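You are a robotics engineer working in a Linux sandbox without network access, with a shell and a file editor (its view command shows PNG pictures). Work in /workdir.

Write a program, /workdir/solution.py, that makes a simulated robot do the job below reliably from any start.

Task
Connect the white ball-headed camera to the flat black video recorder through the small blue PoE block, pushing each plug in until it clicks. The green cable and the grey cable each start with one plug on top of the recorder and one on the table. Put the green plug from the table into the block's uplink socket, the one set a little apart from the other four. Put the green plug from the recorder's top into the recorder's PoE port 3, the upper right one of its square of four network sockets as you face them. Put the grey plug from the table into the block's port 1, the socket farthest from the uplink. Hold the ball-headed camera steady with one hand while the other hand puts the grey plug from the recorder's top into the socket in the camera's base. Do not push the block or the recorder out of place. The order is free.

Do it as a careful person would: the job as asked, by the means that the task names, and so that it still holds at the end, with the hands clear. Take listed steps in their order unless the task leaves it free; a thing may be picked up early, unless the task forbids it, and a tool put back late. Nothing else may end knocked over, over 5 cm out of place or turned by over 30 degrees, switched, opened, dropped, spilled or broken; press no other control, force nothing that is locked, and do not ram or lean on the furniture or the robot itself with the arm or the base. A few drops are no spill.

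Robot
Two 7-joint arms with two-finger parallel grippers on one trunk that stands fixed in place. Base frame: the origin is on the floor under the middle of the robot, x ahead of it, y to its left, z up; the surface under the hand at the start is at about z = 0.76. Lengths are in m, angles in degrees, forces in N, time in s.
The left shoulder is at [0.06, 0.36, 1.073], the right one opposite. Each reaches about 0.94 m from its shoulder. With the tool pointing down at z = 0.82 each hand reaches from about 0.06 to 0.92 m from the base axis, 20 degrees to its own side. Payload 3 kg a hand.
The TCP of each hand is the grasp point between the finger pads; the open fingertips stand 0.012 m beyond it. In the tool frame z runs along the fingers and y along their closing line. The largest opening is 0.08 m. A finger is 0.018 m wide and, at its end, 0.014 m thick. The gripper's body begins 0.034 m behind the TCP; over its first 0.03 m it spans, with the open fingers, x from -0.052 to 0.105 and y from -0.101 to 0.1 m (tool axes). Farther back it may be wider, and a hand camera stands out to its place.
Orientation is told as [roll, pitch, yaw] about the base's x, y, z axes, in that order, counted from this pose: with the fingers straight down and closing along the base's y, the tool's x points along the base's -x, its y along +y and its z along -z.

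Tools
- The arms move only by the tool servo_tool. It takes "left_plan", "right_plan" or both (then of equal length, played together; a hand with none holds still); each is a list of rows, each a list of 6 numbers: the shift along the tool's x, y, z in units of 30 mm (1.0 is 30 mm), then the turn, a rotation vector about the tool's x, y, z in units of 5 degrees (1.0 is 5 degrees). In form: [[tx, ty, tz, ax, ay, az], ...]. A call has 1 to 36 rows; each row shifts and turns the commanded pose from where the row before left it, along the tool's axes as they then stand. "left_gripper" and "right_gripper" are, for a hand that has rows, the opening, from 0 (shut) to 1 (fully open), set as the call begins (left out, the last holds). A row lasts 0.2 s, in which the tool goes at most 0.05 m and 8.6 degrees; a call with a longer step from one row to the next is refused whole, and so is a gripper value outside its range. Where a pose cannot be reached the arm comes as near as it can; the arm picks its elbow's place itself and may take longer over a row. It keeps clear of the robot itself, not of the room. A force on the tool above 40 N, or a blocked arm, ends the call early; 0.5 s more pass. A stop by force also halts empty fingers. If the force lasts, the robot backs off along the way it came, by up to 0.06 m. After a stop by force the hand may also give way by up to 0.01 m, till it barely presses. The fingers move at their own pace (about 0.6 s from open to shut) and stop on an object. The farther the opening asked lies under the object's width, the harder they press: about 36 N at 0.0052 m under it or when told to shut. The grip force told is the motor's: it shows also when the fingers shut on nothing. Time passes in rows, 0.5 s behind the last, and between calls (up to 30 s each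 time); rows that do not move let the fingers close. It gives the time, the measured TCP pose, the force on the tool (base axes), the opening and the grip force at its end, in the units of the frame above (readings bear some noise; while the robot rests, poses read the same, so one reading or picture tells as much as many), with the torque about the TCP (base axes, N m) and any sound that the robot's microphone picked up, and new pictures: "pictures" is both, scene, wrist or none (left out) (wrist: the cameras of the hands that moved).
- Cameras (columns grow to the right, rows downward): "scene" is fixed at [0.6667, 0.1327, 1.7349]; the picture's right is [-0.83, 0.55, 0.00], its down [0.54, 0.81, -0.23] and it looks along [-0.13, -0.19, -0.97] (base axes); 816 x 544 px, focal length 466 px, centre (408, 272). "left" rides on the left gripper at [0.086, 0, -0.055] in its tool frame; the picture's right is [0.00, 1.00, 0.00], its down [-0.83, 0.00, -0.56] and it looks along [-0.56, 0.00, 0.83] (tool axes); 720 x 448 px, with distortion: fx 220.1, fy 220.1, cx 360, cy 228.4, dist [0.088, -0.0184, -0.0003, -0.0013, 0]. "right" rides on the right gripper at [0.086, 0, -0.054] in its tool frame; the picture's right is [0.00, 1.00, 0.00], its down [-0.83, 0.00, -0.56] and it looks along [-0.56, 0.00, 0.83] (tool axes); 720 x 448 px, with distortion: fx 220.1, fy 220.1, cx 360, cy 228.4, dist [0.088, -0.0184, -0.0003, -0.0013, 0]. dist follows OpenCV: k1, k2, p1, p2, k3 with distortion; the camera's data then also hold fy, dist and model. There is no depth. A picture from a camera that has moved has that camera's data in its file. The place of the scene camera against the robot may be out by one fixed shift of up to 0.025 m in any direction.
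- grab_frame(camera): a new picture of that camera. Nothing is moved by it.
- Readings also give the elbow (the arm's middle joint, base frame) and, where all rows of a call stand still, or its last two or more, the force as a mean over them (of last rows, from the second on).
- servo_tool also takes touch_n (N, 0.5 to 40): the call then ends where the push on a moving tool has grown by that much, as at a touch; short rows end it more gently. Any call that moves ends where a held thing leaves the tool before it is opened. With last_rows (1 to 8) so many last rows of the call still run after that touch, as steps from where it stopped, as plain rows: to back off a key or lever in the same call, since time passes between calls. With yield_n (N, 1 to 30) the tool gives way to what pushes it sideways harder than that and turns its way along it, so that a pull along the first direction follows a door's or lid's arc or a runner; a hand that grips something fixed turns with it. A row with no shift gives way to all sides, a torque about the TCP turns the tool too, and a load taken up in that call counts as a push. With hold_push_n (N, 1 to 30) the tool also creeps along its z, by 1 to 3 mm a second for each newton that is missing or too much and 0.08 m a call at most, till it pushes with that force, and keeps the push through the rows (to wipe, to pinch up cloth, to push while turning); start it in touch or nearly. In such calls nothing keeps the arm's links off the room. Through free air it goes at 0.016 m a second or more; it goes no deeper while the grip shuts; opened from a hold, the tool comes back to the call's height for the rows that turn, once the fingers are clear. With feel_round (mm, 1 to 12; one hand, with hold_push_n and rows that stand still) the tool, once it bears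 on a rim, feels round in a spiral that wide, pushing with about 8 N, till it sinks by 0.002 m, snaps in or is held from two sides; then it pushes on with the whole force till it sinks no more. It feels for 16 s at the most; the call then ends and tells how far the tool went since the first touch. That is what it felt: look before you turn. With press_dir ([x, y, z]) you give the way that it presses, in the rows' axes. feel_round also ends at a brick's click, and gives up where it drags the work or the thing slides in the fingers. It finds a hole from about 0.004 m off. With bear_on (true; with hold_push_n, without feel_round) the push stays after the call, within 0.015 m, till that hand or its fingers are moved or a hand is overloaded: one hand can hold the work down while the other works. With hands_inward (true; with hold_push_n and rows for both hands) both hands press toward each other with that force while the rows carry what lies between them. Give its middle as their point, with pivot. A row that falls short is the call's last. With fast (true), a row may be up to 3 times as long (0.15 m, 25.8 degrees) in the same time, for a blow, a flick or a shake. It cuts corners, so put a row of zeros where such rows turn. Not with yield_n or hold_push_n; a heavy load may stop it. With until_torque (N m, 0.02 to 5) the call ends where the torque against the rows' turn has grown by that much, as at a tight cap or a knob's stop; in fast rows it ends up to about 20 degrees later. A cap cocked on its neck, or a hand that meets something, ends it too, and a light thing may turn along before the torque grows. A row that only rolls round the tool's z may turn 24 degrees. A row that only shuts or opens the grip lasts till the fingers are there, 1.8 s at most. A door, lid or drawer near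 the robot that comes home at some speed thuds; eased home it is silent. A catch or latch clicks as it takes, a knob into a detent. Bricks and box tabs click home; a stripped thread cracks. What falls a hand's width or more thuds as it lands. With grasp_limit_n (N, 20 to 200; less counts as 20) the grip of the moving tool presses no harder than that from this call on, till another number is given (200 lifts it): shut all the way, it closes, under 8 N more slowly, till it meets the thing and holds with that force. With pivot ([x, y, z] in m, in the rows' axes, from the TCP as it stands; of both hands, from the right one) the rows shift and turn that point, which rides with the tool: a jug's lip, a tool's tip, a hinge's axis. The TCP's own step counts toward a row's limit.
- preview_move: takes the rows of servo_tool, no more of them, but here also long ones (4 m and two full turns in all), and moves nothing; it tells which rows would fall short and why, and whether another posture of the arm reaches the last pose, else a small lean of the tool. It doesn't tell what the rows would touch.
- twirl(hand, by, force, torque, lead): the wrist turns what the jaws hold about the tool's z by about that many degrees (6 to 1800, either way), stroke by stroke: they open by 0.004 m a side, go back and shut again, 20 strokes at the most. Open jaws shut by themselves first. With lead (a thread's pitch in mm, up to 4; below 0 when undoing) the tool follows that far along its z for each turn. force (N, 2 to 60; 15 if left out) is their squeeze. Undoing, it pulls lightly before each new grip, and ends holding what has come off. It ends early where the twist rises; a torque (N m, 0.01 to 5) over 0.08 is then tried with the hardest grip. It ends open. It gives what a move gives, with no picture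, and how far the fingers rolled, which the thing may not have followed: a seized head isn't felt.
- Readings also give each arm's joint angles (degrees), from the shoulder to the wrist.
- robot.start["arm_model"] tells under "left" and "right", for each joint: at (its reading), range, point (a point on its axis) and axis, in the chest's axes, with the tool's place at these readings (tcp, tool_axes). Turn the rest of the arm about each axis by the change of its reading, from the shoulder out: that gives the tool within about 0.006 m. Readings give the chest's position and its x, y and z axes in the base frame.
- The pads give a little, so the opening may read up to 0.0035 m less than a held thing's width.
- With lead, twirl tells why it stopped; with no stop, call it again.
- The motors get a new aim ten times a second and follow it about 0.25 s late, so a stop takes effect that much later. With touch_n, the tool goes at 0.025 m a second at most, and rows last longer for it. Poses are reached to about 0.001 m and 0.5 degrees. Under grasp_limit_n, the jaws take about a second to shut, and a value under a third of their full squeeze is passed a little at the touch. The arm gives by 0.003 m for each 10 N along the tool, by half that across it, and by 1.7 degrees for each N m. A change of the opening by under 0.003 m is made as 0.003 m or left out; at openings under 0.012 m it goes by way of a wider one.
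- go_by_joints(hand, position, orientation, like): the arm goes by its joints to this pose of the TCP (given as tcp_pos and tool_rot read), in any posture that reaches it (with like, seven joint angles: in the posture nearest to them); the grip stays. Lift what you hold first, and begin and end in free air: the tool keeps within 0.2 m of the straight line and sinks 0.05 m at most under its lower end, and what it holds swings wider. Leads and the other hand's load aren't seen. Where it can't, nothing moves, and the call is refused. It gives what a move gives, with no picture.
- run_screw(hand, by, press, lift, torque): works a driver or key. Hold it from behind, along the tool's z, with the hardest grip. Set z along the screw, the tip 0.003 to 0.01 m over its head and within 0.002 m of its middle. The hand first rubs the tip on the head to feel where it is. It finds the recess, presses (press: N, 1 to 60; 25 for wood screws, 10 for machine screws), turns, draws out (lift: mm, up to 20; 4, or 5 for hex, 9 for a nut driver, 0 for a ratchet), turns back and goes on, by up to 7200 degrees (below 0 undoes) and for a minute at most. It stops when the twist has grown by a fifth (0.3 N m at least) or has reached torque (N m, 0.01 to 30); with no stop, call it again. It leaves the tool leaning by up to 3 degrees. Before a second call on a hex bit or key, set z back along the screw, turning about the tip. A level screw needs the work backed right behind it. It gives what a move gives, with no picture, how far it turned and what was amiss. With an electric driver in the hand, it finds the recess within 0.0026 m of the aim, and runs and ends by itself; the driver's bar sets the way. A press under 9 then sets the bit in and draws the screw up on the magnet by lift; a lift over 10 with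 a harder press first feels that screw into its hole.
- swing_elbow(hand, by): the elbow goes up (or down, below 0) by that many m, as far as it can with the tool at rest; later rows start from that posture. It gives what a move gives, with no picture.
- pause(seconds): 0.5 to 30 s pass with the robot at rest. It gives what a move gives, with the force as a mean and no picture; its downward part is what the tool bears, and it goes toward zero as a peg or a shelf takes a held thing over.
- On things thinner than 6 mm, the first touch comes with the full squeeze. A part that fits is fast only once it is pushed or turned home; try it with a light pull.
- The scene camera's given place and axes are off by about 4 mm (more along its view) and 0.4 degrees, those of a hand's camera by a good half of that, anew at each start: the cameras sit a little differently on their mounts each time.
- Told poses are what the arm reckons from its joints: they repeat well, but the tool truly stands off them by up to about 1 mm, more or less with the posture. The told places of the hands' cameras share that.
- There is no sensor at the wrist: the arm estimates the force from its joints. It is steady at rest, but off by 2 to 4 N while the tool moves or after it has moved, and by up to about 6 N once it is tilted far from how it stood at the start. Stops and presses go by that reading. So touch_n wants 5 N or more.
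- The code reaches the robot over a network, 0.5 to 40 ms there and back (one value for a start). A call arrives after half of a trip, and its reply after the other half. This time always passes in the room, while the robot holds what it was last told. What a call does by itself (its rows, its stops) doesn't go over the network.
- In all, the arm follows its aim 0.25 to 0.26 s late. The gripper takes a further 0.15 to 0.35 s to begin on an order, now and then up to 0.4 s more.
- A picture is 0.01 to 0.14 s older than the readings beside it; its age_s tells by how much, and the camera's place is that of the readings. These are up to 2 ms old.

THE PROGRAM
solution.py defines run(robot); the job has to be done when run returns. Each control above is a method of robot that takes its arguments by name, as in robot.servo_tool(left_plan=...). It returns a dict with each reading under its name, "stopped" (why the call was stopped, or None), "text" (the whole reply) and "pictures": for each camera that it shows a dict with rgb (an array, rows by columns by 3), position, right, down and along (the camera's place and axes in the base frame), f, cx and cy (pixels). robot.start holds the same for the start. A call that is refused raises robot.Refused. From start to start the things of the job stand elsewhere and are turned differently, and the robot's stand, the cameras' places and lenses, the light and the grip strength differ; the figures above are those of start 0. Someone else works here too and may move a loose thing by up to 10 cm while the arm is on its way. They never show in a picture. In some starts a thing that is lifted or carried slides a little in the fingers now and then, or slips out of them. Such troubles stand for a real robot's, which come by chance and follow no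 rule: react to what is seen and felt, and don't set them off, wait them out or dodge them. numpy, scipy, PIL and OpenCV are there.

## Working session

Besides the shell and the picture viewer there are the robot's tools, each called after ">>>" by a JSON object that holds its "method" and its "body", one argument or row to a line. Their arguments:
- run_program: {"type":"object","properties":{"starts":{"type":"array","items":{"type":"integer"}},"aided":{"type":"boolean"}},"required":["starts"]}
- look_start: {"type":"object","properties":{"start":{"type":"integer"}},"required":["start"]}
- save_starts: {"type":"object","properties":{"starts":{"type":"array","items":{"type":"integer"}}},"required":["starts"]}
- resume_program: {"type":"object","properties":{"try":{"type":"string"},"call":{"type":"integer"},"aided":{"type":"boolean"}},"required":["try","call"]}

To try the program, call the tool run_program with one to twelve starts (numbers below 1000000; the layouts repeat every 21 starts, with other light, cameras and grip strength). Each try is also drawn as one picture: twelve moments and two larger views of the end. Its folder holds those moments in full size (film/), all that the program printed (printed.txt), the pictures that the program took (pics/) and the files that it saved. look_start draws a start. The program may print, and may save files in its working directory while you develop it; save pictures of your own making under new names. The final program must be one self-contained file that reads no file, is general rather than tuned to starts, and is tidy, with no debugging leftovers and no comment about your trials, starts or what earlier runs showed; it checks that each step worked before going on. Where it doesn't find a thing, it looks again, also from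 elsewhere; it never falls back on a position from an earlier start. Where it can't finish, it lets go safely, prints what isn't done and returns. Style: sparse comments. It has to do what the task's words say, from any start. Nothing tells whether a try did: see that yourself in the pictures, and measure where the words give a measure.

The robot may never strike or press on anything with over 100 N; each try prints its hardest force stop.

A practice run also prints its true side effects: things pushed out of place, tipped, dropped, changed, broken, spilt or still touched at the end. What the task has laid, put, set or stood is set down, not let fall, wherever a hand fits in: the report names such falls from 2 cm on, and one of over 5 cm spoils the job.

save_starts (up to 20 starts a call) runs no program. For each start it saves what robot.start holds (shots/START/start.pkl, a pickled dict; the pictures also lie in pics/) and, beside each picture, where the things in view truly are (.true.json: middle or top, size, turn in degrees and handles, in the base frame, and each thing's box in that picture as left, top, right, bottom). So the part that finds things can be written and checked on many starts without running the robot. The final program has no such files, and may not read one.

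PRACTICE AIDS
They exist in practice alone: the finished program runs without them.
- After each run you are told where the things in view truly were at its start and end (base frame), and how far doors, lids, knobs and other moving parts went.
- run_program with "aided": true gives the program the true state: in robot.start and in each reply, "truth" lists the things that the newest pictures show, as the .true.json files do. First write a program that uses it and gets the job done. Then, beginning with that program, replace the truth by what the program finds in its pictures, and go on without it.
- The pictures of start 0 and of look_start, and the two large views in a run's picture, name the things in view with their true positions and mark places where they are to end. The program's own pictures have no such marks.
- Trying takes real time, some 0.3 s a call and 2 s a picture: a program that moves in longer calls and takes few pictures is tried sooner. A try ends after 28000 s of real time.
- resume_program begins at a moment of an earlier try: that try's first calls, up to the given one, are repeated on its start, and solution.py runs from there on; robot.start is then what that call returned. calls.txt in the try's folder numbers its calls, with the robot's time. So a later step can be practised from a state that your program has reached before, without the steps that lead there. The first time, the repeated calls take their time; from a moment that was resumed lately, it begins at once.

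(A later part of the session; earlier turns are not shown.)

```bash
cd /workdir; awk '/connect the green plug from the rec/{f=1} f' runs/036_start127/log.txt | sed -n 1,62p | cut -c1-200
```

```text
connect the green plug from the recorder in its port 3 right 14
go left 168.7 [ 450. 420. 1000. 0. -0. 0.] err [0.2 0.3 0.5] 0.2 F [-0.8 -0.9 -0.9] 0.0799 0.1    
go right 172.0 [ 732.48 -328.85 872. 34.74 0. -0. ] err [-0.68 0.55 -0. ] 0.2 F [ 0.9 -1.5 0.5] 0.0479 0.1    
PIC 33 right [('first green plug', [691, -355, 813], 36, 94)]
pick [ 691.82 -356.59 811.76 36.4 0. -0. ] 0.86 green
room 0 14 -0.0
go right 175.1 [ 686.08 -360.82 839.09 36.4 14. -0. ] err [ 0.32 -0.08 -0.49] 0.2 F [-0.7 -0.4 1.1] 0.0279 0.0    
grasp 14
go right 177.1 [ 686.08 -360.82 822.09 36.4 14. -0. ] err [ 0.02 -0.08 0.31] 0.2 F [-0.8 0.4 0.6] 0.0279 0.1    
go right 178.8 [ 686.05 -360.82 822.11 36.41 13.95 0.01] err [ 0.05 -0.08 0.19] 0.2 F [-0.9 0.5 0.6] 0.0126 32.4    
PIC 34 right [('first green plug', [692, -356, 813], 36, 94)]
held [-0.03 -0.23 0.68 -0.01 4.51 0. ] nose [-0.1 -0.24 2.45] 0.82 1.0
grip 4 -5.6 4.5 -2.9 27.0
go right 180.8 [ 686.05 -360.82 822.11 36.41 13.95 0.01] err [ 0.05 -0.08 0.19] 0.2 F [-0.9 0.4 0.6] 0.0275 0.0    
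go right 182.6 [ 689.01 -358.65 824.07 36.38 -6.05 0.05] err [-0.61 -0.35 0.43] 0.2 F [-0.3 -0.6 0.5] 0.0275 0.1    
go right 184.3 [ 688.8 -358.77 824.18 36.39 -6.02 -0.01] err [-0.5 -0.33 0.32] 0.2 F [-0.2 -0.5 0.4] 0.0122 33.5    
go right 187.1 [ 568.21 -333.88 838.36 35.1 9.59 0.11] err [0.19 0.28 0.14] 0.1 F [-1.5 -0.5 1.1] 0.0122 33.3    
go right 188.6 [ 589.1 -349.78 838.36 35.1 9.59 0.11] err [0.3 0.78 0.14] 0.1 F [-0.4 -0.5 -0.7] 0.0122 32.8    
PIC 35 right [('first green plug', [595, -344, 828], 35, 109), ('third poe port', [625, -294, 791], 35, 90)]
held [ 0.19 0.16 0.02 0.05 18.66 -0.02] nose [-0.99 0.17 7.22] 0.86 1.0
go right 191.1 [ 561.69 -308.12 833.84 35.06 4. 0.13] err [-0.09 0.72 0.36] 0.2 F [-0.2 -1.5 -0.2] 0.0122 33.5    
PIC 36 right [('first green plug', [566, -303, 823], 35, 104)]
held [ 0.01 0.02 -0.05 0.02 0.11 -0. ] nose [ 0.01 0.03 -0. ] 0.89 1.0
track recorder [ 618.96 -299.49 790.9 34.89 0.04 0.09] 0.91 2 0.62
grip 4 13.2 4.1 -1.3 22.9
STRAIGHTEN -9.2 18 -0.0
go right 194.6 [ 565.42 -336.84 789.69 34.86 18.04 0.1 ] err [0.18 0.44 0.51] 0.1 F [-1.9 0.3 1.8] 0.0122 32.7    
go right 198.5 [ 565.42 -336.84 761.69 34.86 18.04 0.1 ] err [ 2.98 1.84 12.91] 0.7 F [-0.3 4.2 31.8] 0.0126 33.1    
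go right 200.5 [ 565.42 -336.84 790.69 34.86 18.04 0.1 ] err [-0.22 1.04 -0.29] 0.2 F [-2. 0.1 -0.5] 0.0126 33.4    
PIC 37 right [('first green plug', [572, -331, 781], 35, 92), ('third poe port', [625, -294, 791], 35, 90)]
held [-0.04 -0.02 1.33 -0. 2.27 0. ] nose [-0.06 -0.02 2.22] 0.79 1.0
go right 202.9 [ 590.16 -350.05 837.78 34.91 15.78 0.22] err [ 0.04 0.45 -0.28] 0.3 F [-2.5 -0.6 0.9] 0.0126 33.3    
PIC 38 right [('first green plug', [596, -344, 828], 35, 90), ('third poe port', [625, -294, 791], 35, 90)]
held [ 0. 0.06 -0.02 0.01 -0.05 -0. ] nose [ 0. 0.06 -0.04] 0.78 1.0
go right 205.3 [ 561.58 -309.09 837.88 34.9 15.83 0.22] err [ 0.22 -0.11 0.22] 0.3 F [-0.6 -0.9 -0.4] 0.0126 32.9    
PIC 39 right [('first green plug', [568, -304, 828], 35, 90), ('third poe port', [625, -294, 791], 35, 90)]
held [-0. 0. 0.01 0. -0.03 -0. ] nose [-0. 0. 0.] 0.78 1.0
track recorder [ 618.12 -299.91 791.42 34.84 -0.01 -0.11] 0.67 2 0.48
grip 4 -11.8 3.9 -3.8 26.4
go right 207.7 [ 583.2 -324.17 801.38 34.91 15.8 0.01] err [ 0. 0.17 -0.08] 0.1 F [-2.9 -0.9 0.6] 0.0126 33.0    
PIC 40 right [('first green plug', [589, -319, 791], 35, 90), ('third poe port', [625, -294, 791], 35, 90)]
held [-0. 0.07 0.01 -0.01 0.08 0. ] nose [-0. 0.07 0.04] 0.76 0.88
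track recorder [ 618.08 -299.95 791.51 34.88 -0.01 -0.06] 0.68 3 0.46
centre [-0.18 -0.07] 0.67
grip 4 -11.7 3.9 -3.8 26.4
go right 209.2 [ 590.72 -319.29 802.1 34.94 15.72 0.06] err [-0.52 0.09 0.2 ] 0.1 F [-4. -2.2 0.7] 0.0126 33.0    
go right 210.9 [ 596.46 -315.28 800.4 34.94 15.72 0.06] err [ 0.24 0.18 -0.2 ] 0.1 F [-1.2 -0.6 0.9] 0.0126 32.9    
PUSH 4 nose [ 4.31 -0.02 -1.36] reached 4.3 lag -0.3 shoved 0.0 F [-1.33 0.19 0.9 ] 0
go right 212.5 [ 599.75 -313. 800.4 34.94 15.72 0.06] err [-0.25 0.1 -0.2 ] 0.1 F [-2.4 -2.1 0.1] 0.0126 33.2    
PUSH 8 nose [ 7.87 0.18 -1.36] reached 7.9 lag 0.1 shoved 0.0 F [-3.17 -0.35 0.1 ] 0
go right 214.2 [ 604.67 -309.57 800.4 34.94 15.72 0.06] err [-2.97 -3.23 0.7 ] 0.3 F [-13.5 -8.8 4.9] 0.0126 33.1    
PUSH 14 nose [ 9.68 -1.04 -0.62] reached 9.7 lag 4.3 shoved 0.0 F [-16.11 0.5 4.9 ] 0
go right 217.4 [ 604.69 -309.55 800.36 34.93 15.76 0.05] err [-3.49 -3.65 1.64] 0.3 F [-1.7 -1.2 0.9] 0.0184 0.1    
go right 219.1 [ 604.69 -309.55 800.36 34.93 15.76 0.05] err [-3.49 -3.65 1.64] 0.3 F [-1.7 -1.2 0.9] 0.0 22.8    
TROUBLE the plug slipped out of the fingers
go left 220.3 [ 450. 420. 1000. 0. -0. 0.] err [0.5 0.1 0.4] 0.2 F [-0.5 -1.4 -1.6] 0.0799 0.1    
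go right 222.2 [ 604.69 -309.55 800.36 34.93 15.76 0.05] err [-3.49 -3.65 1.64] 0.3 F [-1.7 -1.2 0.9] 0.0721 0.0    
go right 224.6 [ 633.47 -289.64 875.22 34.93 15.76 0.05] err [-0.17 0.04 0.28] 0.3 F [-1.4 -2. 1.2] 0.0721 0.0    
go right 227.7 [ 450. -420. 1000. 0. -0. 0.] err [0. 0.1 0.1] 0.1 F [-0.5 -0.8 0.9] 0.0721 0.2    
go left 231.1 [ 620. 210. 1000. 0. -8. 0.] err [ 0.4 -0.2 0.2] 0.1 F [-1.4 0.6 0.1] 0.0799 0.0    
go right 234.6 [ 620. -210. 1000. 0. -8. 0.] err [ 0.2 0. -0.5] 0.2 F [-1.2 -0.8 0.7] 0.0799 0.1    
PIC 41 left 
```

```bash
cd /workdir; grep -h -B3 -A3 "^EASE" runs/03[3-6]*/log.txt runs/026*/log.txt runs/027*/log.txt | cut -c1-150 | sed 's/\[.*\] err/ err/' | head -60
```

```text
PUSH 16 nose [12.25 0.41 -2.06] reached 12.3 lag 3.7 shoved 0.0 F [-10.96 0.91 0.88] 0
go right 357.8  err [ 0.11 0.21 -0.39] 0.3 F [1. 0.3 0.9] 0.0186 0.1    
go right 359.5  err [ 0.21 0.21 -0.29] 0.3 F [1. 0.1 0.8] 0.0126 28.0    
EASE 12.3 0
go right 360.8  err [-1.44 0.06 0. ] 0.1 F [-1.7 0.3 1. ] 0.0126 27.9    
PUSH 14 nose [12.55 0.22 -1.25] reached 12.5 lag 1.5 shoved 0.0 F [-1.67 0.44 1. ] 0
go right 362.1  err [-2.54 -0.01 0.31] 0.3 F [-4.4 0.3 2.1] 0.0126 28.2    
--
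PUSH 15 nose [19.32 -0.16 -0.24] reached 10.8 lag 0.3 shoved 8.5 F [-3.61 4.31 3.58] 0
go left 133.1  err [-0.4 -0.11 1.78] 0.2 F [-0.1 2.9 1.1] 0.0183 0.1    
go left 134.6  err [-0.4 -0.01 1.78] 0.2 F [-0.3 3. 1.1] 0.0123 30.2    
EASE 10.8 0
go left 135.9  err [-0.46 0.03 1.01] 0.2 F [-3.4 3.1 3.3] 0.0123 30.1    
PIC 31 left [('second grey plug', [831, 249, 771], 0, 96), ('first poe block port', [849, 249, 774], -5, 90), ('poe block power plug', [898, 271, 776]
PUSH 14 nose [13.52 -0. -0.95] reached 13.1 lag 0.5 shoved 0.4 F [-3.62 2.85 3.29] 0
--
PUSH 16 nose [17.39 -0.25 -1.05] reached 14.6 lag 1.0 shoved 2.8 F [-7.2 0.96 3.9 ] 0
go left 43.5  err [-1.24 -0.28 0.97] 0.2 F [-2.1 0.8 0. ] 0.0184 0.1  snap  
go left 45.2  err [-1.34 -0.48 0.87] 0.2 F [-2.1 -0.1 -0.2] 0.0126 36.0    
EASE 14.6 1
go left 46.8  err [-1.34 -0.48 0.87] 0.2 F [-1.8 0.8 -0.2] 0.0235 0.0    
go left 48.3  err [ 0.16 0.22 -0.23] 0.2 F [-1.6 1.3 -1. ] 0.0235 0.1    
go left 53.4  err [-0.2 0.1 0.4] 0.2 F [-0.3 -1.6 -0.4] 0.0235 0.1    
--
PUSH 16 nose [15.57 -0.5 -0.4 ] reached 15.3 lag 0.7 shoved 0.3 F [-4.08 0.98 2.7 ] 0
go left 101.5  err [ 0.09 -0.59 0.36] 0.4 F [-1.5 0.9 0.2] 0.0184 0.0  snap  
go left 103.3  err [ 0.09 -0.49 0.16] 0.4 F [-2.1 0.4 0.3] 0.0126 36.1    
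EASE 15.3 1
go left 105.0  err [ 0.19 -0.49 0.16] 0.4 F [-1.6 0.9 0.4] 0.0235 0.1    
go left 106.5  err [ 0.19 -0.49 -0.24] 0.4 F [-0.2 1.3 -0.6] 0.0235 0.0    
go left 111.5  err [-0.3 0.1 -0.3] 0.3 F [ 0. -1.1 -0.6] 0.0235 0.1    
--
PUSH 16 nose [14.86 -0.16 -0.41] reached 14.9 lag 1.1 shoved 0.0 F [-5.02 -0.01 1.9 ] 0
go right 159.1  err [-0.83 -0.94 0.82] 0.4 F [ 0.5 -0.6 -1. ] 0.0184 0.0  snap  
go right 160.8  err [-0.73 -1.04 0.82] 0.4 F [ 1. -0.9 -1. ] 0.0126 35.4    
EASE 14.9 1
go left 161.9  err [ 0.5 -0.1 0.4] 0.2 F [-1.1 0.1 -0.3] 0.0799 0.0    
go right 163.6  err [-0.73 -1.04 0.82] 0.3 F [ 0.8 -0.4 -1.1] 0.0245 0.1    
go right 165.2  err [0.57 0.26 0.12] 0.4 F [ 0. 0.7 -1.1] 0.0245 0.1    
--
PUSH 16 nose [13.88 0.51 -0.49] reached 13.9 lag 2.1 shoved 0.0 F [-5.73 -2.06 3.38] 0
go right 347.9  err [-2.25 0.53 0.61] 0.2 F [-0.9 -0.2 -0.1] 0.0184 0.0  snap  
go right 349.4  err [-2.25 0.43 0.71] 0.2 F [-0.9 -0.4 0.2] 0.0126 36.5    
EASE 13.9 1
go left 351.1  err [-0.37 -0.88 0.61] 0.4 F [-0.1 -1. 3.2] 0.0796 0.2    
go left 352.6  err [-0.43 0.14 -0.16] 0.2 F [-0.1 -1.5 -0.2] 0.0799 0.0    
go left 355.0  err [-0.33 0.73 -0.11] 0.2 F [-0.2 -2.4 0.2] 0.0799 0.0    
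--
PUSH 16 nose [16.87 -0.22 -0.08] reached 14.6 lag 0.2 shoved 2.3 F [-6.92 2.12 6.2 ] 0
go left 43.7  err [-0.53 -0.25 1.95] 0.2 F [-1.8 0.9 0.9] 0.0183 0.1  snap  
go left 45.5  err [-0.53 -0.35 1.95] 0.2 F [-1.8 0.4 0.8] 0.0126 35.2    
EASE 14.6 1
go left 47.2  err [-0.53 -0.35 1.95] 0.2 F [-1.7 1.1 0.8] 0.0235 0.0    
go left 48.7  err [0.07 0.15 0.15] 0.3 F [-0.2 -0.2 -0.5] 0.0235 0.1    
go left 54.2  err [-0.3 -0.2 0. ] 0.3 F [1. 0. 0.9] 0.0235 0.0    
--
PUSH 16 nose [15.66 0.03 -0.01] reached 14.5 lag 0.9 shoved 1.1 F [-7.37 1.85 5.29] 0
go left 102.8  err [-1.22 -0.04 1.94] 0.2 F [-1.9 0.2 0.2] 0.0183 0.1  snap  
go left 104.5  err [-1.22 0.16 2.04] 0.3 F [-2.1 1.1 0.6] 0.0126 34.5    
EASE 14.5 1
```

```bash
cd /workdir; ls dev; wc -l dev/p*.py; cat dev/ed.py; cat dev/build.py
```

```text
bak
base.py
build.py
devlog.py
dv.py
e1.py
e2.py
e3.py
e4.py
e5.py
ed.py
p1_geom.py
p2_edges.py
p3_hand.py
p4_models.py
p5_find.py
p6_arm.py
p7_task.py
rs.py
summ.py
t_a.py
t_b.py
t_block.py
t_c.py
t_col.py
t_col2.py
t_d.py
t_e.py
t_e2.py
t_eye.py
t_eye2.py
t_find.py
t_find2.py
t_fing.py
t_first.py
t_h2.py
t_h3.py
t_hand.py
t_held.py
t_lb.py
t_miss.py
t_plug.py
t_probe.py
t_q.py
t_s.py
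t_sl.py
t_slide.py
t_surv.py
t_top.py
t_tr.py
t_tur.py
t_w.py
tile.py
tile2.py
vis0.py
x1.py
x2.py
x3.py
x4.py
x5.py
x6.py
x7.py
x8.py
x9.py
   86 dev/p1_geom.py
  179 dev/p2_edges.py
   43 dev/p3_hand.py
  157 dev/p4_models.py
  217 dev/p5_find.py
  154 dev/p6_arm.py
  406 dev/p7_task.py
 1242 total
P1,P2,P3,P4,P5,P6,P7=['/workdir/dev/'+f for f in ('p1_geom.py','p2_edges.py','p3_hand.py','p4_models.py','p5_find.py','p6_arm.py','p7_task.py')]
def sub(f, a, b):
    s=open(f).read(); assert s.count(a)==1,(f,a,s.count(a)); open(f,'w').write(s.replace(a,b))
def span(f, a, b, new):
    s=open(f).read(); assert s.count(a)==1,(f,a); i=s.index(a); j=s.index(b,i+1); open(f,'w').write(s[:i]+new+s[j:])
import glob, sys
parts = [open(f).read() for f in sorted(glob.glob('/workdir/dev/p[0-9]_*.py'))]
if 'final' in sys.argv:
    text = ''.join(l for l in ''.join(parts).splitlines(True) if not l.rstrip().endswith('#DEV'))
else:
    extra = [open('/workdir/dev/' + a).read() for a in sys.argv[1:]]
    text = parts[0] + open('/workdir/dev/devlog.py').read() + ''.join(parts[1:]) + '\n\n'.join([''] + extra)
compile(text, 'solution.py', 'exec')
open('/workdir/solution.py', 'w').write(text)
print(len(text.splitlines()), 'lines')
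```

```bash
cd /workdir; cat dev/p7_task.py
```

```text
# ---------------------------------------------------------------- the job

SEATED = 13.0
RIDE_HEIGHT = -1.2
LEANS = range(-10, 30)
MOST_SLANT = 7.5
TRIES = 8
AJAR = 0.35
SURE = 0.77
SURVEYS = ((0.62, 0.21, 1.0, SURE), (0.70, 0.15, 0.98, 0.74), (0.55, 0.32, 1.0, 0.7), (0.72, 0.33, 0.95, 0.62))
OFFSETS = ((0, 0), (0, 0.3), (0, 0), (0.5, 0.2), (-0.5, 0.2), (0, -0.5))


def grip_on_boot(lean):
    """The hand's pose in the plug's frame: fingertips just off the table and clear of the socket."""
    s, c = np.sin(np.radians(lean)), np.cos(np.radians(lean))
    return tool(np.array([4.5 - 12 * s - 9 * c, 0, -3.5 + 12 * c + 9 * abs(s)]) * MM, 0, lean)


def leans_in_reach(arm, *plugs, leans=LEANS):
    return [lean for lean in leans if all(arm.reaches(plug @ grip_on_boot(lean)) for plug in plugs)]


def before(socket, gap, y=0.0, z=0.0):
    """The pose of a plug whose nose is gap mm short of the socket's mouth."""
    return shifted(socket, -(gap + NOSE) * MM, y * MM, (z + RIDE_HEIGHT) * MM)


def depth_in(socket, plug):
    return place(inv(socket) @ plug, NOSE * MM * EX)[0] / MM


class Link:
    """One plug and the socket that it belongs in."""

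    def __init__(self, words, colour, on_recorder, device, where):
        self.words, self.colour, self.on_recorder, self.device, self.where = words, colour, on_recorder, device, where
        self.plug, self.origin, self.grip, self.done = None, None, None, False

    def socket(self):
        return self.device.socket(self.where)

    def depth(self, arm):
        return depth_in(self.socket(), arm.at() @ arm.held)

    def least_lean(self, arm):
        """The least lean at which this hand can push the plug home, if there is one."""
        ends = before(self.socket(), 2 - SEATED), before(self.socket(), 25)
        return min(leans_in_reach(arm, *ends, leans=range(self.device.least_lean, 34)), default=None)

    def best_lean(self, arm):
        return max(self.device.best_lean, arm.least_lean + 4)


class Job:
    def __init__(self, robot):
        self.rig = Rig(robot)
        self.left, self.right = self.arms = [Arm(self.rig, hand) for hand in HANDS]
        self.block, self.recorder, self.turret = self.devices = Block(), Recorder(), Turret()
        self.links = [
            Link("the green plug from the table in the block's uplink", "green", False, self.block, UPLINK),
            Link("the grey plug from the table in the block's port 1", "grey", False, self.block, BLOCK_PORT_1),
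            Link("the green plug from the recorder in its port 3", "green", True, self.recorder, RECORDER_PORT_3),
            Link("the grey plug from the recorder in the camera", "grey", True, self.turret, TURRET_SOCKET)]
        self.doubted = []

    def other(self, arm):
        return self.left if arm is self.right else self.right

    def survey(self, link):
        """Looks from above, from further places if need be, till the plug and its socket are found."""
        for x, y, z, least in SURVEYS:
            for arm in self.arms:
                arm.travel(tool((x, y * arm.side, z), 0, -8), 0.95, grip=1, rest=2)
            views = [arm.look() for arm in self.arms]
            found = [device for device in self.devices if device.find(views)]
            if all(device.pose is not None for device in self.devices):
                if link in self.match(find_plugs(views, self.recorder), {link: least}) and link.device in found:
                    return
        raise Trouble("the plug or its socket was not found")

    def doubts(self, T):
        return sum(apart(T, doubt) < 0.02 for doubt in self.doubted)

    def merit(self, link, T, score):
        if not any(leans_in_reach(arm, T) for arm in self.arms):
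            return 0.0
        score += 0.08 * (link.colour == "green") - 0.06 * self.doubts(T)
        if link.plug is None:
            return score * (self.recorder.under(T) == link.on_recorder)
        route = [link.plug] if link.origin is None else [link.plug, link.origin, link.socket()]
        return score - 0.3 * min(apart(T, U) for U in route)

    def match(self, plugs, least):
        """Shares the plugs out among the open links, by colour and by where each has been."""
        offers = [(self.merit(link, T, score), link, T) for link in self.links for T, score, colour in plugs
                  if colour == link.colour and not link.done]
        taken = {link: link.plug for link in self.links if link.done}
        for merit, link, T in sorted(offers, key=lambda offer: -offer[0]):
            alone = all(np.linalg.norm((T - U)[:2, 3]) > 0.025 for U in taken.values())
            if merit > least.get(link, SURE) and link not in taken and alone:
                link.plug = taken[link] = T
        return taken

    def rise(self, T, parts=Arm.UNDERSIDE, margin=15):
        """How far a hand must rise from this pose to be clear of the things."""
        return max(device.overlap(place(T, parts), margin) for device in self.devices)

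    def choose_arm(self, link):
        socket = link.socket()
        arms = sorted(self.arms, key=lambda arm: np.linalg.norm(socket[:3, 3] - arm.shoulder))
        if link.device is self.turret:
            arms = [self.left if -160 < heading(socket) < -40 else self.right]
        for arm in arms:
            if link.least_lean(arm) is not None and leans_in_reach(arm, link.plug):
                arm.least_lean = link.least_lean(arm)
                return arm
        raise Trouble("no hand reaches both the plug and its socket")

    def crowding(self, plug, lean, opening=AJAR, margin=2):
        """By how many mm the hand that grips this plug would reach into the things."""
        return self.rise(plug @ grip_on_boot(lean), Arm.hull(opening), margin) / MM

    def choose_lean(self, arm, link, plug, pitch=0.0):
        """The lean that keeps the hand off the things and best suits the socket, for a plug that lies so pitched."""
        wish = link.best_lean(arm) + pitch
        return min(leans_in_reach(arm, plug), default=wish, key=lambda lean: abs(lean - wish) + 20 * self.crowding(plug, lean))

    def find_room(self, arm, link, places):
        """The first of these places where the hand fits in, with its lean and its opening."""
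        for T, opening in places:
            lean = self.choose_lean(arm, link, T)
            if self.crowding(T, lean, opening) < 3 and arm.reaches(T @ grip_on_boot(lean)):
                return T, lean, opening
        return None

    def come_down(self, arm, T, lean, opening):
        over = raised(T @ grip_on_boot(lean), 0.045)
        high = raised(over, self.rise(over))
        arm.move(at_least(arm.aim, high[2, 3]), at_least(high, arm.aim[2, 3]), raised(over, -0.028), pace=0.025, grip=opening, rest=2)

    def draw_out(self, arm, link):
        """Takes a hemmed-in plug by its cord and draws it over the table to where the hand has room."""
        arm.travel(link.plug @ tool((-0.07, 0, 0.17), 0, -8), 0.9, rest=2)
        view = arm.look()
        room = self.find_room(arm, link, [(raised(T, 0.002), 0.45) for T in trace_cord(link.plug, view)[2:]])
        if room is None:
            raise Trouble("there is no room for the hand at the plug or its cord")
        cord, lean, opening = room
        lifted = raised(cord, 0.018) @ grip_on_boot(lean)

        def drawback(pull):
            plug = pose(pull) @ link.plug
            blocked = max(self.rise(pose(share * pull) @ lifted, Arm.hull(0.3), 5) for share in (0.2, 0.4, 0.6, 0.8, 1))
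            hemmed = self.crowding(plug, link.best_lean(arm), margin=30) * MM
            litter = np.ptp(green_light(view, place(plug, patch(24, 10, 0))))
            against_cord = max(-pull @ cord[:3, 0], 0)
            return (np.linalg.norm(pull) + 0.5 * against_cord + 0.01 * litter + 10 * hemmed + 100 * blocked
                    + (not arm.reaches(pose(pull) @ lifted)))
        pull = pose(min((pose(yaw=way)[:3, 0] * length for way in range(0, 360, 15) for length in np.arange(0.04, 0.22, 0.02)), key=drawback))
        log("draw", show(cord), lean, show(pull), round(drawback(pull[:3, 3]), 3))  #DEV
        self.come_down(arm, cord, lean, opening)
        arm.go(cord @ grip_on_boot(lean), pace=0.005, touch_n=12)
        arm.fingers(0)
        if not 0.002 < arm.width() < 0.007:
            raise Trouble("the fingers did not close on the cord")
        arm.go(lifted, pull @ lifted, pace=0.01, touch_n=10)
        link.plug = arm.aim @ inv(lifted) @ link.plug
        arm.go(raised(arm.aim, -0.015), pace=0.005, touch_n=8)

    def pick(self, arm, link):
        above = [link.plug @ tool((x, 0, 0.06)) for x in (0.05, 0.03, 0.01)]
        above = next(filter(arm.reaches, above), raised(link.plug @ grip_on_boot(self.choose_lean(arm, link, link.plug)), 0.05))
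        arm.travel(raised(above, self.rise(above)), 0.9, grip=0.6, rest=2)
        plug, score, colour = fit_plug(link.plug, [arm.look()], 12, 25)
        log("pick", show(plug), round(score, 2), colour)  #DEV
        if colour != link.colour or score < 0.68 - 0.07 * self.doubts(link.plug):
            self.doubted.append(link.plug)
            raise Trouble("the plug is not where it seemed to be")
        link.plug = plug
        if link.origin is None:
            link.origin = plug
        room = self.find_room(arm, link, [(plug @ nudges((0, 0, 0, 0, 0, twist), Arm.GRIP_POINT)[0], AJAR + abs(twist) / 120)
                                          for twist in (0, -10, 10, -20, 20)])
        if room is None:
            self.draw_out(arm, link)
            raise Trouble("the plug was hemmed in and had to be drawn out by its cord")
        link.plug, lean, opening = room
        log("room", round(turn_between(plug, link.plug)), lean, round(self.crowding(link.plug, lean), 1))  #DEV
        self.come_down(arm, link.plug, lean, opening)
        self.grasp(arm, link, lean)
        pitch = lean - arm.lean_on_plug()
        better = self.choose_lean(arm, link, link.plug, pitch)
        if (arm.slant() > -3 or pitch < -3) and abs(better - lean) > 2:
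            arm.held = None
            arm.fingers(AJAR)
            self.grasp(arm, link, better)
        if not self.grip_will_do(arm, link):
            raise Trouble("the plug sits badly in the fingers")
        if self.crowding(plug, link.best_lean(arm), margin=30) < 1:
            link.origin = plug

    def grasp(self, arm, link, lean):
        log("grasp", lean)  #DEV
        link.grip = grip_on_boot(lean)
        arm.move(link.plug @ link.grip, pace=0.005, touch_n=12, rest=1)
        arm.fingers(0)
        if not 0.0105 < arm.width() < 0.0165:
            raise Trouble("the fingers did not close on the plug's boot")
        arm.held = inv(arm.at()) @ shifted(link.plug, y=place(inv(link.plug), arm.at()[:3, 3])[1])
        arm.look_at_plug(arm.look())

    def carry(self, arm, plug):
        """Takes the held plug to this pose, as low as the things on the way allow."""
        goal = arm.holding(plug)
        height = max(T[2, 3] + self.rise(T) for T in [arm.aim] + arm.between(arm.aim, goal, 0.02))
        arm.move(at_least(arm.aim, height), at_least(goal, height), goal, pace=0.025, rest=1)

    def hold_turret(self, arm):
        """Takes the ball from the side away from the socket, the wrist tilted out of the other arm's way."""
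        def grip(lean):
            ways = [self.turret.pose @ tool((0, 0, TurretShape.BALL_HEIGHT * MM), 180, lean, roll) for roll in (15, -15)]
            return shifted(min(ways, key=lambda T: T[:3, 2] @ (arm.shoulder - T[:3, 3])), x=0.004, z=-0.007)
        lean = next((lean for lean in range(20, 6, -2) if arm.reaches(shifted(grip(lean), z=-0.09))), 6)
        arm.travel(self.beside_turret(arm, grip(lean)), 0.95, grip=1)
        arm.steadies = True
        arm.move(shifted(grip(lean), z=-0.09), shifted(grip(lean), z=-0.065), rest=2)
        view = arm.look()
        guess, _ = search(self.turret.body, self.turret.pose, [view], 1.0, x=(12, 1.5), y=(12, 1.5))
        T, share = fit(self.turret.body, guess, [view], (3, 3, 0.5, 0, 0, 1))
        log("hold", show(T), round(share, 2), lean)  #DEV
        if share < 0.45:
            raise Trouble("the camera is no longer where it was")
        self.turret.pose = T
        arm.move(shifted(grip(lean), z=-0.04), pace=0.02)
        arm.move(grip(lean), pace=0.008, touch_n=12, rest=1)
        arm.fingers(0)
        if not 0.064 < arm.width() < 0.076:
            raise Trouble("the fingers did not close on the camera's ball")

    def beside_turret(self, arm, T):
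        return pose(0.22 * arm.side * EY + 0.03 * self.turret.pose[:3, 0]) @ at_least(T, 0.93)

    def line_up(self, arm, link):
        """Measures the socket from both sides of the held plug, then past its nose; tells whether the grip will do."""
        views, seen = [], False
        for y in (-25, 25):
            arm.go(arm.holding(before(link.socket(), 22, y, 38)), pace=0.015, rest=2)
            views.append(arm.look())
            seen |= arm.look_at_plug(views[-1])
        if not link.device.track(views, link.where, 14, 8):
            raise Trouble(f"the {link.device.name} is no longer where it was")
        arm.least_lean = link.least_lean(arm) or arm.least_lean
        if not self.grip_will_do(arm, link):
            return False
        arm.move(arm.holding(before(link.socket(), 12, 0, 1)), pace=0.015, rest=2)
        view = arm.look()
        seen |= arm.look_at_plug(view, 0.42)
        link.device.track(views + [view], link.where, 2, 0)
        link.device.centre(view, link.where)
        return seen and self.grip_will_do(arm, link)

    def grip_will_do(self, arm, link):
        """Whether the fingers hold enough of the boot and can push the plug home, clear of socket and table."""
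        tips = corners((-9, 0, 12), (9, 0, 12))
        x, _, z = place(inv(arm.held), tips).T / MM
        lowest = place(arm.holding(before(link.socket(), 0)), tips)[:, 2].min()
        log("grip", arm.least_lean, round(arm.slant(), 1), round(x.max(), 1), round(z.min(), 1), round((lowest - TABLE) / MM, 1))  #DEV
        clear = x.max() < NOSE - SEATED - 1.5 and -8 < z.min() < 0 and lowest > TABLE + MM
        return clear and arm.width() < 0.0138 and arm.slant() < MOST_SLANT and arm.lean_on_plug() < LEANS[-1] + 3

    def straighten(self, arm, link):
        """Presses the plug flat on the table in front of the socket, which turns it back in the fingers."""
        spot = before(link.socket(), 35)
        spot[2, 3] = TABLE + PLUG_HEIGHT
        lean = self.choose_lean(arm, link, spot, 4)
        flat = spot @ grip_on_boot(lean)
        log("STRAIGHTEN", round(arm.lean_on_plug(), 1), lean, round(self.crowding(spot, lean), 1))  #DEV
        if self.crowding(spot, lean) > 1:
            raise Trouble("there is no room to straighten the plug")
        arm.move(pose(-0.015 * spot[:3, 0]) @ arm.aim, at_least(flat, arm.aim[2, 3]), raised(flat, 0.014), pace=0.012)
        arm.go(raised(flat, -0.014), pace=0.003, rest=2, give=0.025)
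        arm.held = arm.held @ nudges((0, 0, 0, 0, arm.lean_on_plug() - lean, 0), Arm.GRIP_POINT)[0]
        arm.go(raised(flat, 0.015), pace=0.01, rest=2)
        arm.look_at_plug(arm.look())

    def press(self, arm, link, y, z, steps):
        """Pushes the plug on to each depth, as long as it gets at least so far in; tells whether it clicked.

        A light thing is also pressed to the table a little, so that it does not slide ahead of the plug."""
        socket, clicks, shoved = link.socket(), self.rig.clicks, 0.0
        for depth, least in steps:
            aim = depth + shoved * (depth > 8)
            arm.go(arm.holding(before(socket, -aim, y, z - link.device.press * (depth > 8))), pace=0.003, rest=2)
            link.device.pushed(arm, link.where)
            gone = depth_in(socket, arm.at() @ arm.held)
            shoved = max(gone - link.depth(arm), 0)
            log("PUSH", depth, "nose", place(inv(socket) @ arm.at() @ arm.held, NOSE * MM * EX) / MM, "reached", round(link.depth(arm), 1), "lag", round(aim - gone, 1), "shoved", round(shoved, 1), "F", socket[:3, :3].T @ arm.force(), self.rig.clicks - clicks)  #DEV
            if self.rig.clicks > clicks or link.depth(arm) < least or aim - gone > min(1.5 + depth / 8, 4) or shoved > 8:
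                break
        return self.rig.clicks > clicks

    def ease(self, arm, link):
        """Loosens the grip for a moment, so that a wedged plug squares up in the socket; tells whether it clicked."""
        clicks, depth = self.rig.clicks, link.depth(arm)
        arm.fingers(0.23)
        arm.fingers(0)
        arm.held = inv(arm.at()) @ before(link.socket(), -depth)
        log("EASE", round(depth, 1), self.rig.clicks - clicks)  #DEV
        return self.rig.clicks > clicks

    def holds_fast(self, arm, link):
        """Tries the plug with a light pull."""
        arm.go(arm.holding(before(link.socket(), 7 - SEATED)), pace=0.003, touch_n=10)
        link.device.pushed(arm, link.where)
        log("PULL", round(link.depth(arm), 1))  #DEV
        return link.depth(arm) > SEATED - 2.5

    def push_home(self, arm, link, y, z):
        """Slants the nose down into the mouth and pushes it along the socket's floor; tells whether it latched."""
        arm.move(arm.holding(before(link.socket(), 3, y, z + 1.7)), pace=0.008, rest=1)
        if self.press(arm, link, y, z, ((4, 1.5), (8, 4.5), (14, 7), (15, 8), (16, 8))):
            return True
        if link.depth(arm) > 8:
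            if self.ease(arm, link) or self.press(arm, link, 0, 0, ((14, 8), (16, 8), (17, 8))) or self.holds_fast(arm, link):
                return True
        arm.move(arm.holding(before(link.socket(), 12, y, z)), pace=0.005, touch_n=12)
        return False

    def connect(self, link):
        self.survey(link)
        arm = self.choose_arm(link)
        log("connect", link.words, arm.hand, self.choose_lean(arm, link, link.plug))  #DEV
        self.other(arm).park()
        self.pick(arm, link)
        self.carry(arm, before(link.socket(), 30, 0, 38))
        if link.device is self.turret:
            self.hold_turret(self.other(arm))
        home = None
        for y, z in OFFSETS:
            for _ in range(3):
                if self.line_up(arm, link):
                    break
                self.straighten(arm, link)
            else:
                raise Trouble("the plug sits badly in the fingers")
            home = link.socket() if home is None else home
            if self.push_home(arm, link, y, z):
                break
        else:
            raise Trouble("the plug did not go in")
        link.done = True
        if apart(home, link.socket()) > 0.005:
            arm.go(arm.holding(before(home, -SEATED)), pace=0.003, touch_n=12)
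        link.plug = arm.at() @ arm.held

    def let_go(self, link):
        """Frees and parks both hands; a plug that is not in its socket is laid back where it first lay."""
        for arm in sorted(self.arms, key=lambda arm: not arm.steadies):
            with contextlib.suppress(Trouble):
                if arm.held is not None and not link.done:
                    self.lay_back(arm, link)
            arm.held = None
            with contextlib.suppress(Trouble):
                self.withdraw(arm, link)
            arm.steadies = False
            arm.park()

    def lay_back(self, arm, link):
        link.plug = arm.at() @ arm.held
        if not arm.empty():
            arm.held, arm.least_lean = inv(link.grip), LEANS[0]
            self.carry(arm, raised(link.origin, 0.025))
            arm.go(arm.holding(raised(link.origin, 0.002)), pace=0.004, touch_n=6)
            link.plug = link.origin

    def withdraw(self, arm, link):
        """A loose plug may spring round on its cord, so the hand leaves it wide open and away from the cord."""
        if arm.steadies:
            arm.fingers(1)
            arm.go(shifted(arm.aim, z=-0.06), pace=0.02)
            arm.go(self.beside_turret(arm, arm.aim))
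        elif arm.aim[2, 3] < 0.9:
            ahead = raised(pose(0.035 * link.plug[:3, 0]) @ arm.aim, 0.025)
            wide = not link.done and arm.reaches(ahead) and max(self.rise(T, Arm.hull(0.9), 2) for T in (arm.aim, ahead)) < 0.001
            arm.fingers(0.9 if wide else 0.3)
            arm.go(ahead if wide else arm.aim, raised(ahead if wide else arm.aim, 0.05), pace=0.02)

    def run(self):
        for link in self.links * TRIES:
            if not link.done:
                try:
                    self.connect(link)
                except Trouble as trouble:
                    print(f"Trouble with {link.words}: {trouble}.")
                    log("TROUBLE", trouble)  #DEV
                self.let_go(link)
        for arm in self.arms:
            arm.park()
        for link in self.links:
            if not link.done:
                print("NOT done:", link.words)


def run(robot):
    Job(robot).run()
```

```bash
cd /workdir; cat dev/p6_arm.py
```

```text
# ---------------------------------------------------------------- the arms

class Trouble(Exception):
    """A step did not work."""


class Rig:
    """The robot and its latest readings."""

    def __init__(self, robot):
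        self.robot, self.reading, self.clicks = robot, robot.start, 0

    def servo(self, **arguments):
        try:
            self.reading = self.robot.servo_tool(**arguments)
        except self.robot.Refused as refusal:
            raise Trouble(f"a move was refused: {refusal}")
        self.clicks += "snap" in str(self.reading.get("heard", ""))
        return not self.reading["stopped"]


class Arm:
    FLANGE, WRIST_OFFSET, REACH = 0.207, 0.088, 0.712
    GRIP_POINT = (-4, 0, 0)
    BODY = np.array([(x, y, -34) for x in (-52, -10, 35) for y in range(-100, 101, 25)]
                    + [(x, y, -38) for x in (70, 105) for y in (-22, 22)]) * MM
    UNDERSIDE = np.vstack([BODY, np.array([(x, y, 12) for x in (-25, 9) for y in (-30, 0, 30)]) * MM])

    def __init__(self, rig, hand):
        self.rig, self.hand = rig, hand
        self.side = 1 if hand == "left" else -1
        self.shoulder = np.add(rig.reading["chest position"], rig.reading["arm_model"][hand]["point"][0])
        self.eye = Eye(rig.reading["pictures"][hand], self.at(), self.width())
        self.aim = self.at()
        self.held, self.least_lean, self.steadies = None, 0, False

    @classmethod
    def hull(cls, opening):
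        """Points on the body and on the outside of the fingers, short of the tips that skim the surface."""
        h = 40 * opening
        fingers = [(x, side * y, z) for x in (-9, 9) for side in (-1, 1) for y, z in ((h + 14, 6), (h + 26, -19))]
        return np.vstack([cls.BODY, np.array(fingers) * MM])

    def at(self):
        roll, pitch, yaw = self.rig.reading[self.hand + "_tool_rot"]
        return tool(self.rig.reading[self.hand + "_tcp_pos"], yaw, -pitch, roll)

    def width(self):
        return self.rig.reading[self.hand + "_width"]

    def empty(self):
        return self.width() < 0.009

    def force(self):
        return np.array(self.rig.reading[self.hand + "_force"])

    def reaches(self, T):
        way = place(T, -self.FLANGE * EZ) - self.shoulder
        along = way @ T[:3, 2]
        return np.hypot(along, np.sqrt(way @ way - along ** 2) - self.WRIST_OFFSET) < self.REACH

    def stance(self, T):
        """Place, yaw, lean and roll, with the yaw counted the way round that the wrist can turn."""
        yaw, lean, roll = angles(T @ tool())
        middle = -60 * self.side
        return np.r_[T[:3, 3], middle + wrap(yaw - middle), lean, roll]

    def between(self, start, goal, pace):
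        a, b = self.stance(start), self.stance(goal)
        count = int(1.6 * max(apart(start, goal) / pace, np.linalg.norm((b - a)[3:]) / 8)) + 1
        eased = (1 - np.cos(np.linspace(0, np.pi, count + 1)[1:])) / 2
        return [tool(v[:3], *v[3:]) for v in a + eased[:, None] * (b - a)]

    def row(self, goal):
        """The servo counts in tenths of a millimetre, so the aim is kept in such steps too."""
        step = inv(self.aim) @ goal
        shift, turn = step[:3, 3].round(4), Rotation.from_matrix(step[:3, :3]).as_rotvec(degrees=True).round(1)
        step[:3, 3], step[:3, :3] = shift, Rotation.from_rotvec(turn, degrees=True).as_matrix()
        self.aim = self.aim @ step
        return np.r_[shift / 0.03, turn / 5].tolist()

    def go(self, *goals, pace=0.045, grip=None, rest=0, give=0.008, **options):
        """Moves through the poses and tells whether the hand arrived."""
        path = (self.aim,) + goals
        rows = [self.row(T) for A, B in zip(path, path[1:]) for T in self.between(A, B, pace)] + [[0.0] * 6] * rest
        if grip is not None:
            options[self.hand + "_gripper"] = grip
        ran = all(self.rig.servo(**{self.hand + "_plan": rows[i:i + 36]}, **options) for i in range(0, len(rows), 36))
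        arrived = ran and apart(self.at(), self.aim) < give and turn_between(self.at(), self.aim) < 3
        log("go", self.hand, self.rig.reading["t"], self.stance(path[-1]) * [1e3, 1e3, 1e3, 1, 1, 1], "err", (self.at() - path[-1])[:3, 3] / MM, round(turn_between(self.at(), self.aim), 1), "F", self.force(), self.width(), self.rig.reading[self.hand + "_grasp_force"], self.rig.reading["stopped"] or "", self.rig.reading.get("heard", ""), "" if arrived else "SHORT", [l for l in self.rig.reading["text"].splitlines() if not l.startswith(("t:", "left", "right", "chest", "heard"))] or "")  #DEV
        if not arrived:
            self.aim = self.at()
        if self.held is not None and self.empty():
            raise Trouble("the plug slipped out of the fingers")
        return arrived

    def move(self, *goals, **options):
        """Moves through free air; where the hand comes to rest corrects the reckoning of its aim."""
        if not self.go(*goals, **options):
            raise Trouble(f"the {self.hand} hand was stopped on its way")
        if options.get("rest") and "touch_n" not in options and np.linalg.norm(self.force()) < 6:
            miss = inv(self.aim) @ self.at()
            turn = Rotation.from_matrix(miss[:3, :3]).as_rotvec()
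            miss[:3, 3] *= 1.0 if np.linalg.norm(miss[:3, 3]) > 0.0015 else 0.3
            miss[:3, :3] = Rotation.from_rotvec(turn * (1.0 if np.linalg.norm(turn) > 0.02 else 0.2)).as_matrix()
            self.aim = self.aim @ miss

    def travel(self, goal, height, **options):
        self.move(at_least(self.aim, height), at_least(goal, height), goal, **options)

    def fingers(self, opening):
        self.go(grip=opening, rest=4)

    def park(self):
        with contextlib.suppress(Trouble):
            self.travel(tool((0.45, 0.42 * self.side, 1.0)), 0.95)

    def lean_on_plug(self):
        return angles(inv(self.held) @ tool())[1]

    def slant(self):
        """How far the held plug's nose has to point up for the hand to keep its least lean."""
        return self.least_lean - self.lean_on_plug()

    def holding(self, plug):
        """The hand's pose that puts the held plug's nose where it is at this pose."""
        return plug @ nudges((0, 0, 0, 0, max(self.slant(), 0), 0), NOSE * EX)[0] @ inv(self.held)

    def look(self):
        picture = self.rig.robot.grab_frame(camera=self.hand)
        dump(self, picture)  #DEV
        return self.eye.view(picture["pictures"][self.hand], self.at(), self.width())

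    def look_at_plug(self, view, least=0.5):
        """Measures how the plug sits in the fingers; tells whether it was made out."""
        was, pivot, fits = view.hand @ self.held, self.GRIP_POINT, []
        for pitch in range(-30, 31, 4):
            guess, score = search(RIBBED_PLUG, was @ nudges((0, 0, 0, 0, pitch, 0), pivot)[0], [view], 0.6, pivot,
                                  y=(0.5, 0.5), z=(6, 0.25), pitch=(2, 0.5))
            T, share = fit(PLUG_FRONT, guess, [view], (0, 0.4, 0.5, 0, 2, 0.3), pivot, (1.5, 1.25))
            fits.append((score + 0.2 * share - 0.002 * turn_between(guess, was) - 8 * apart(guess, was), share, T))
        score, share, T = max(fits, key=lambda found: found[0])
        log("held", show(inv(was) @ T), "nose", place(inv(was) @ T, NOSE * MM * EX) / MM - NOSE * EX, round(score, 2), round(share, 2))  #DEV
        seen = score > least and share > least + 0.1
        if seen:
            self.held = inv(view.hand) @ T
        self.hide_plug(view)
        return seen

    def hide_plug(self, view):
        for low, high in PLUG_BOXES:
            view.cover(place(view.hand @ self.held, corners(low, high)))
```

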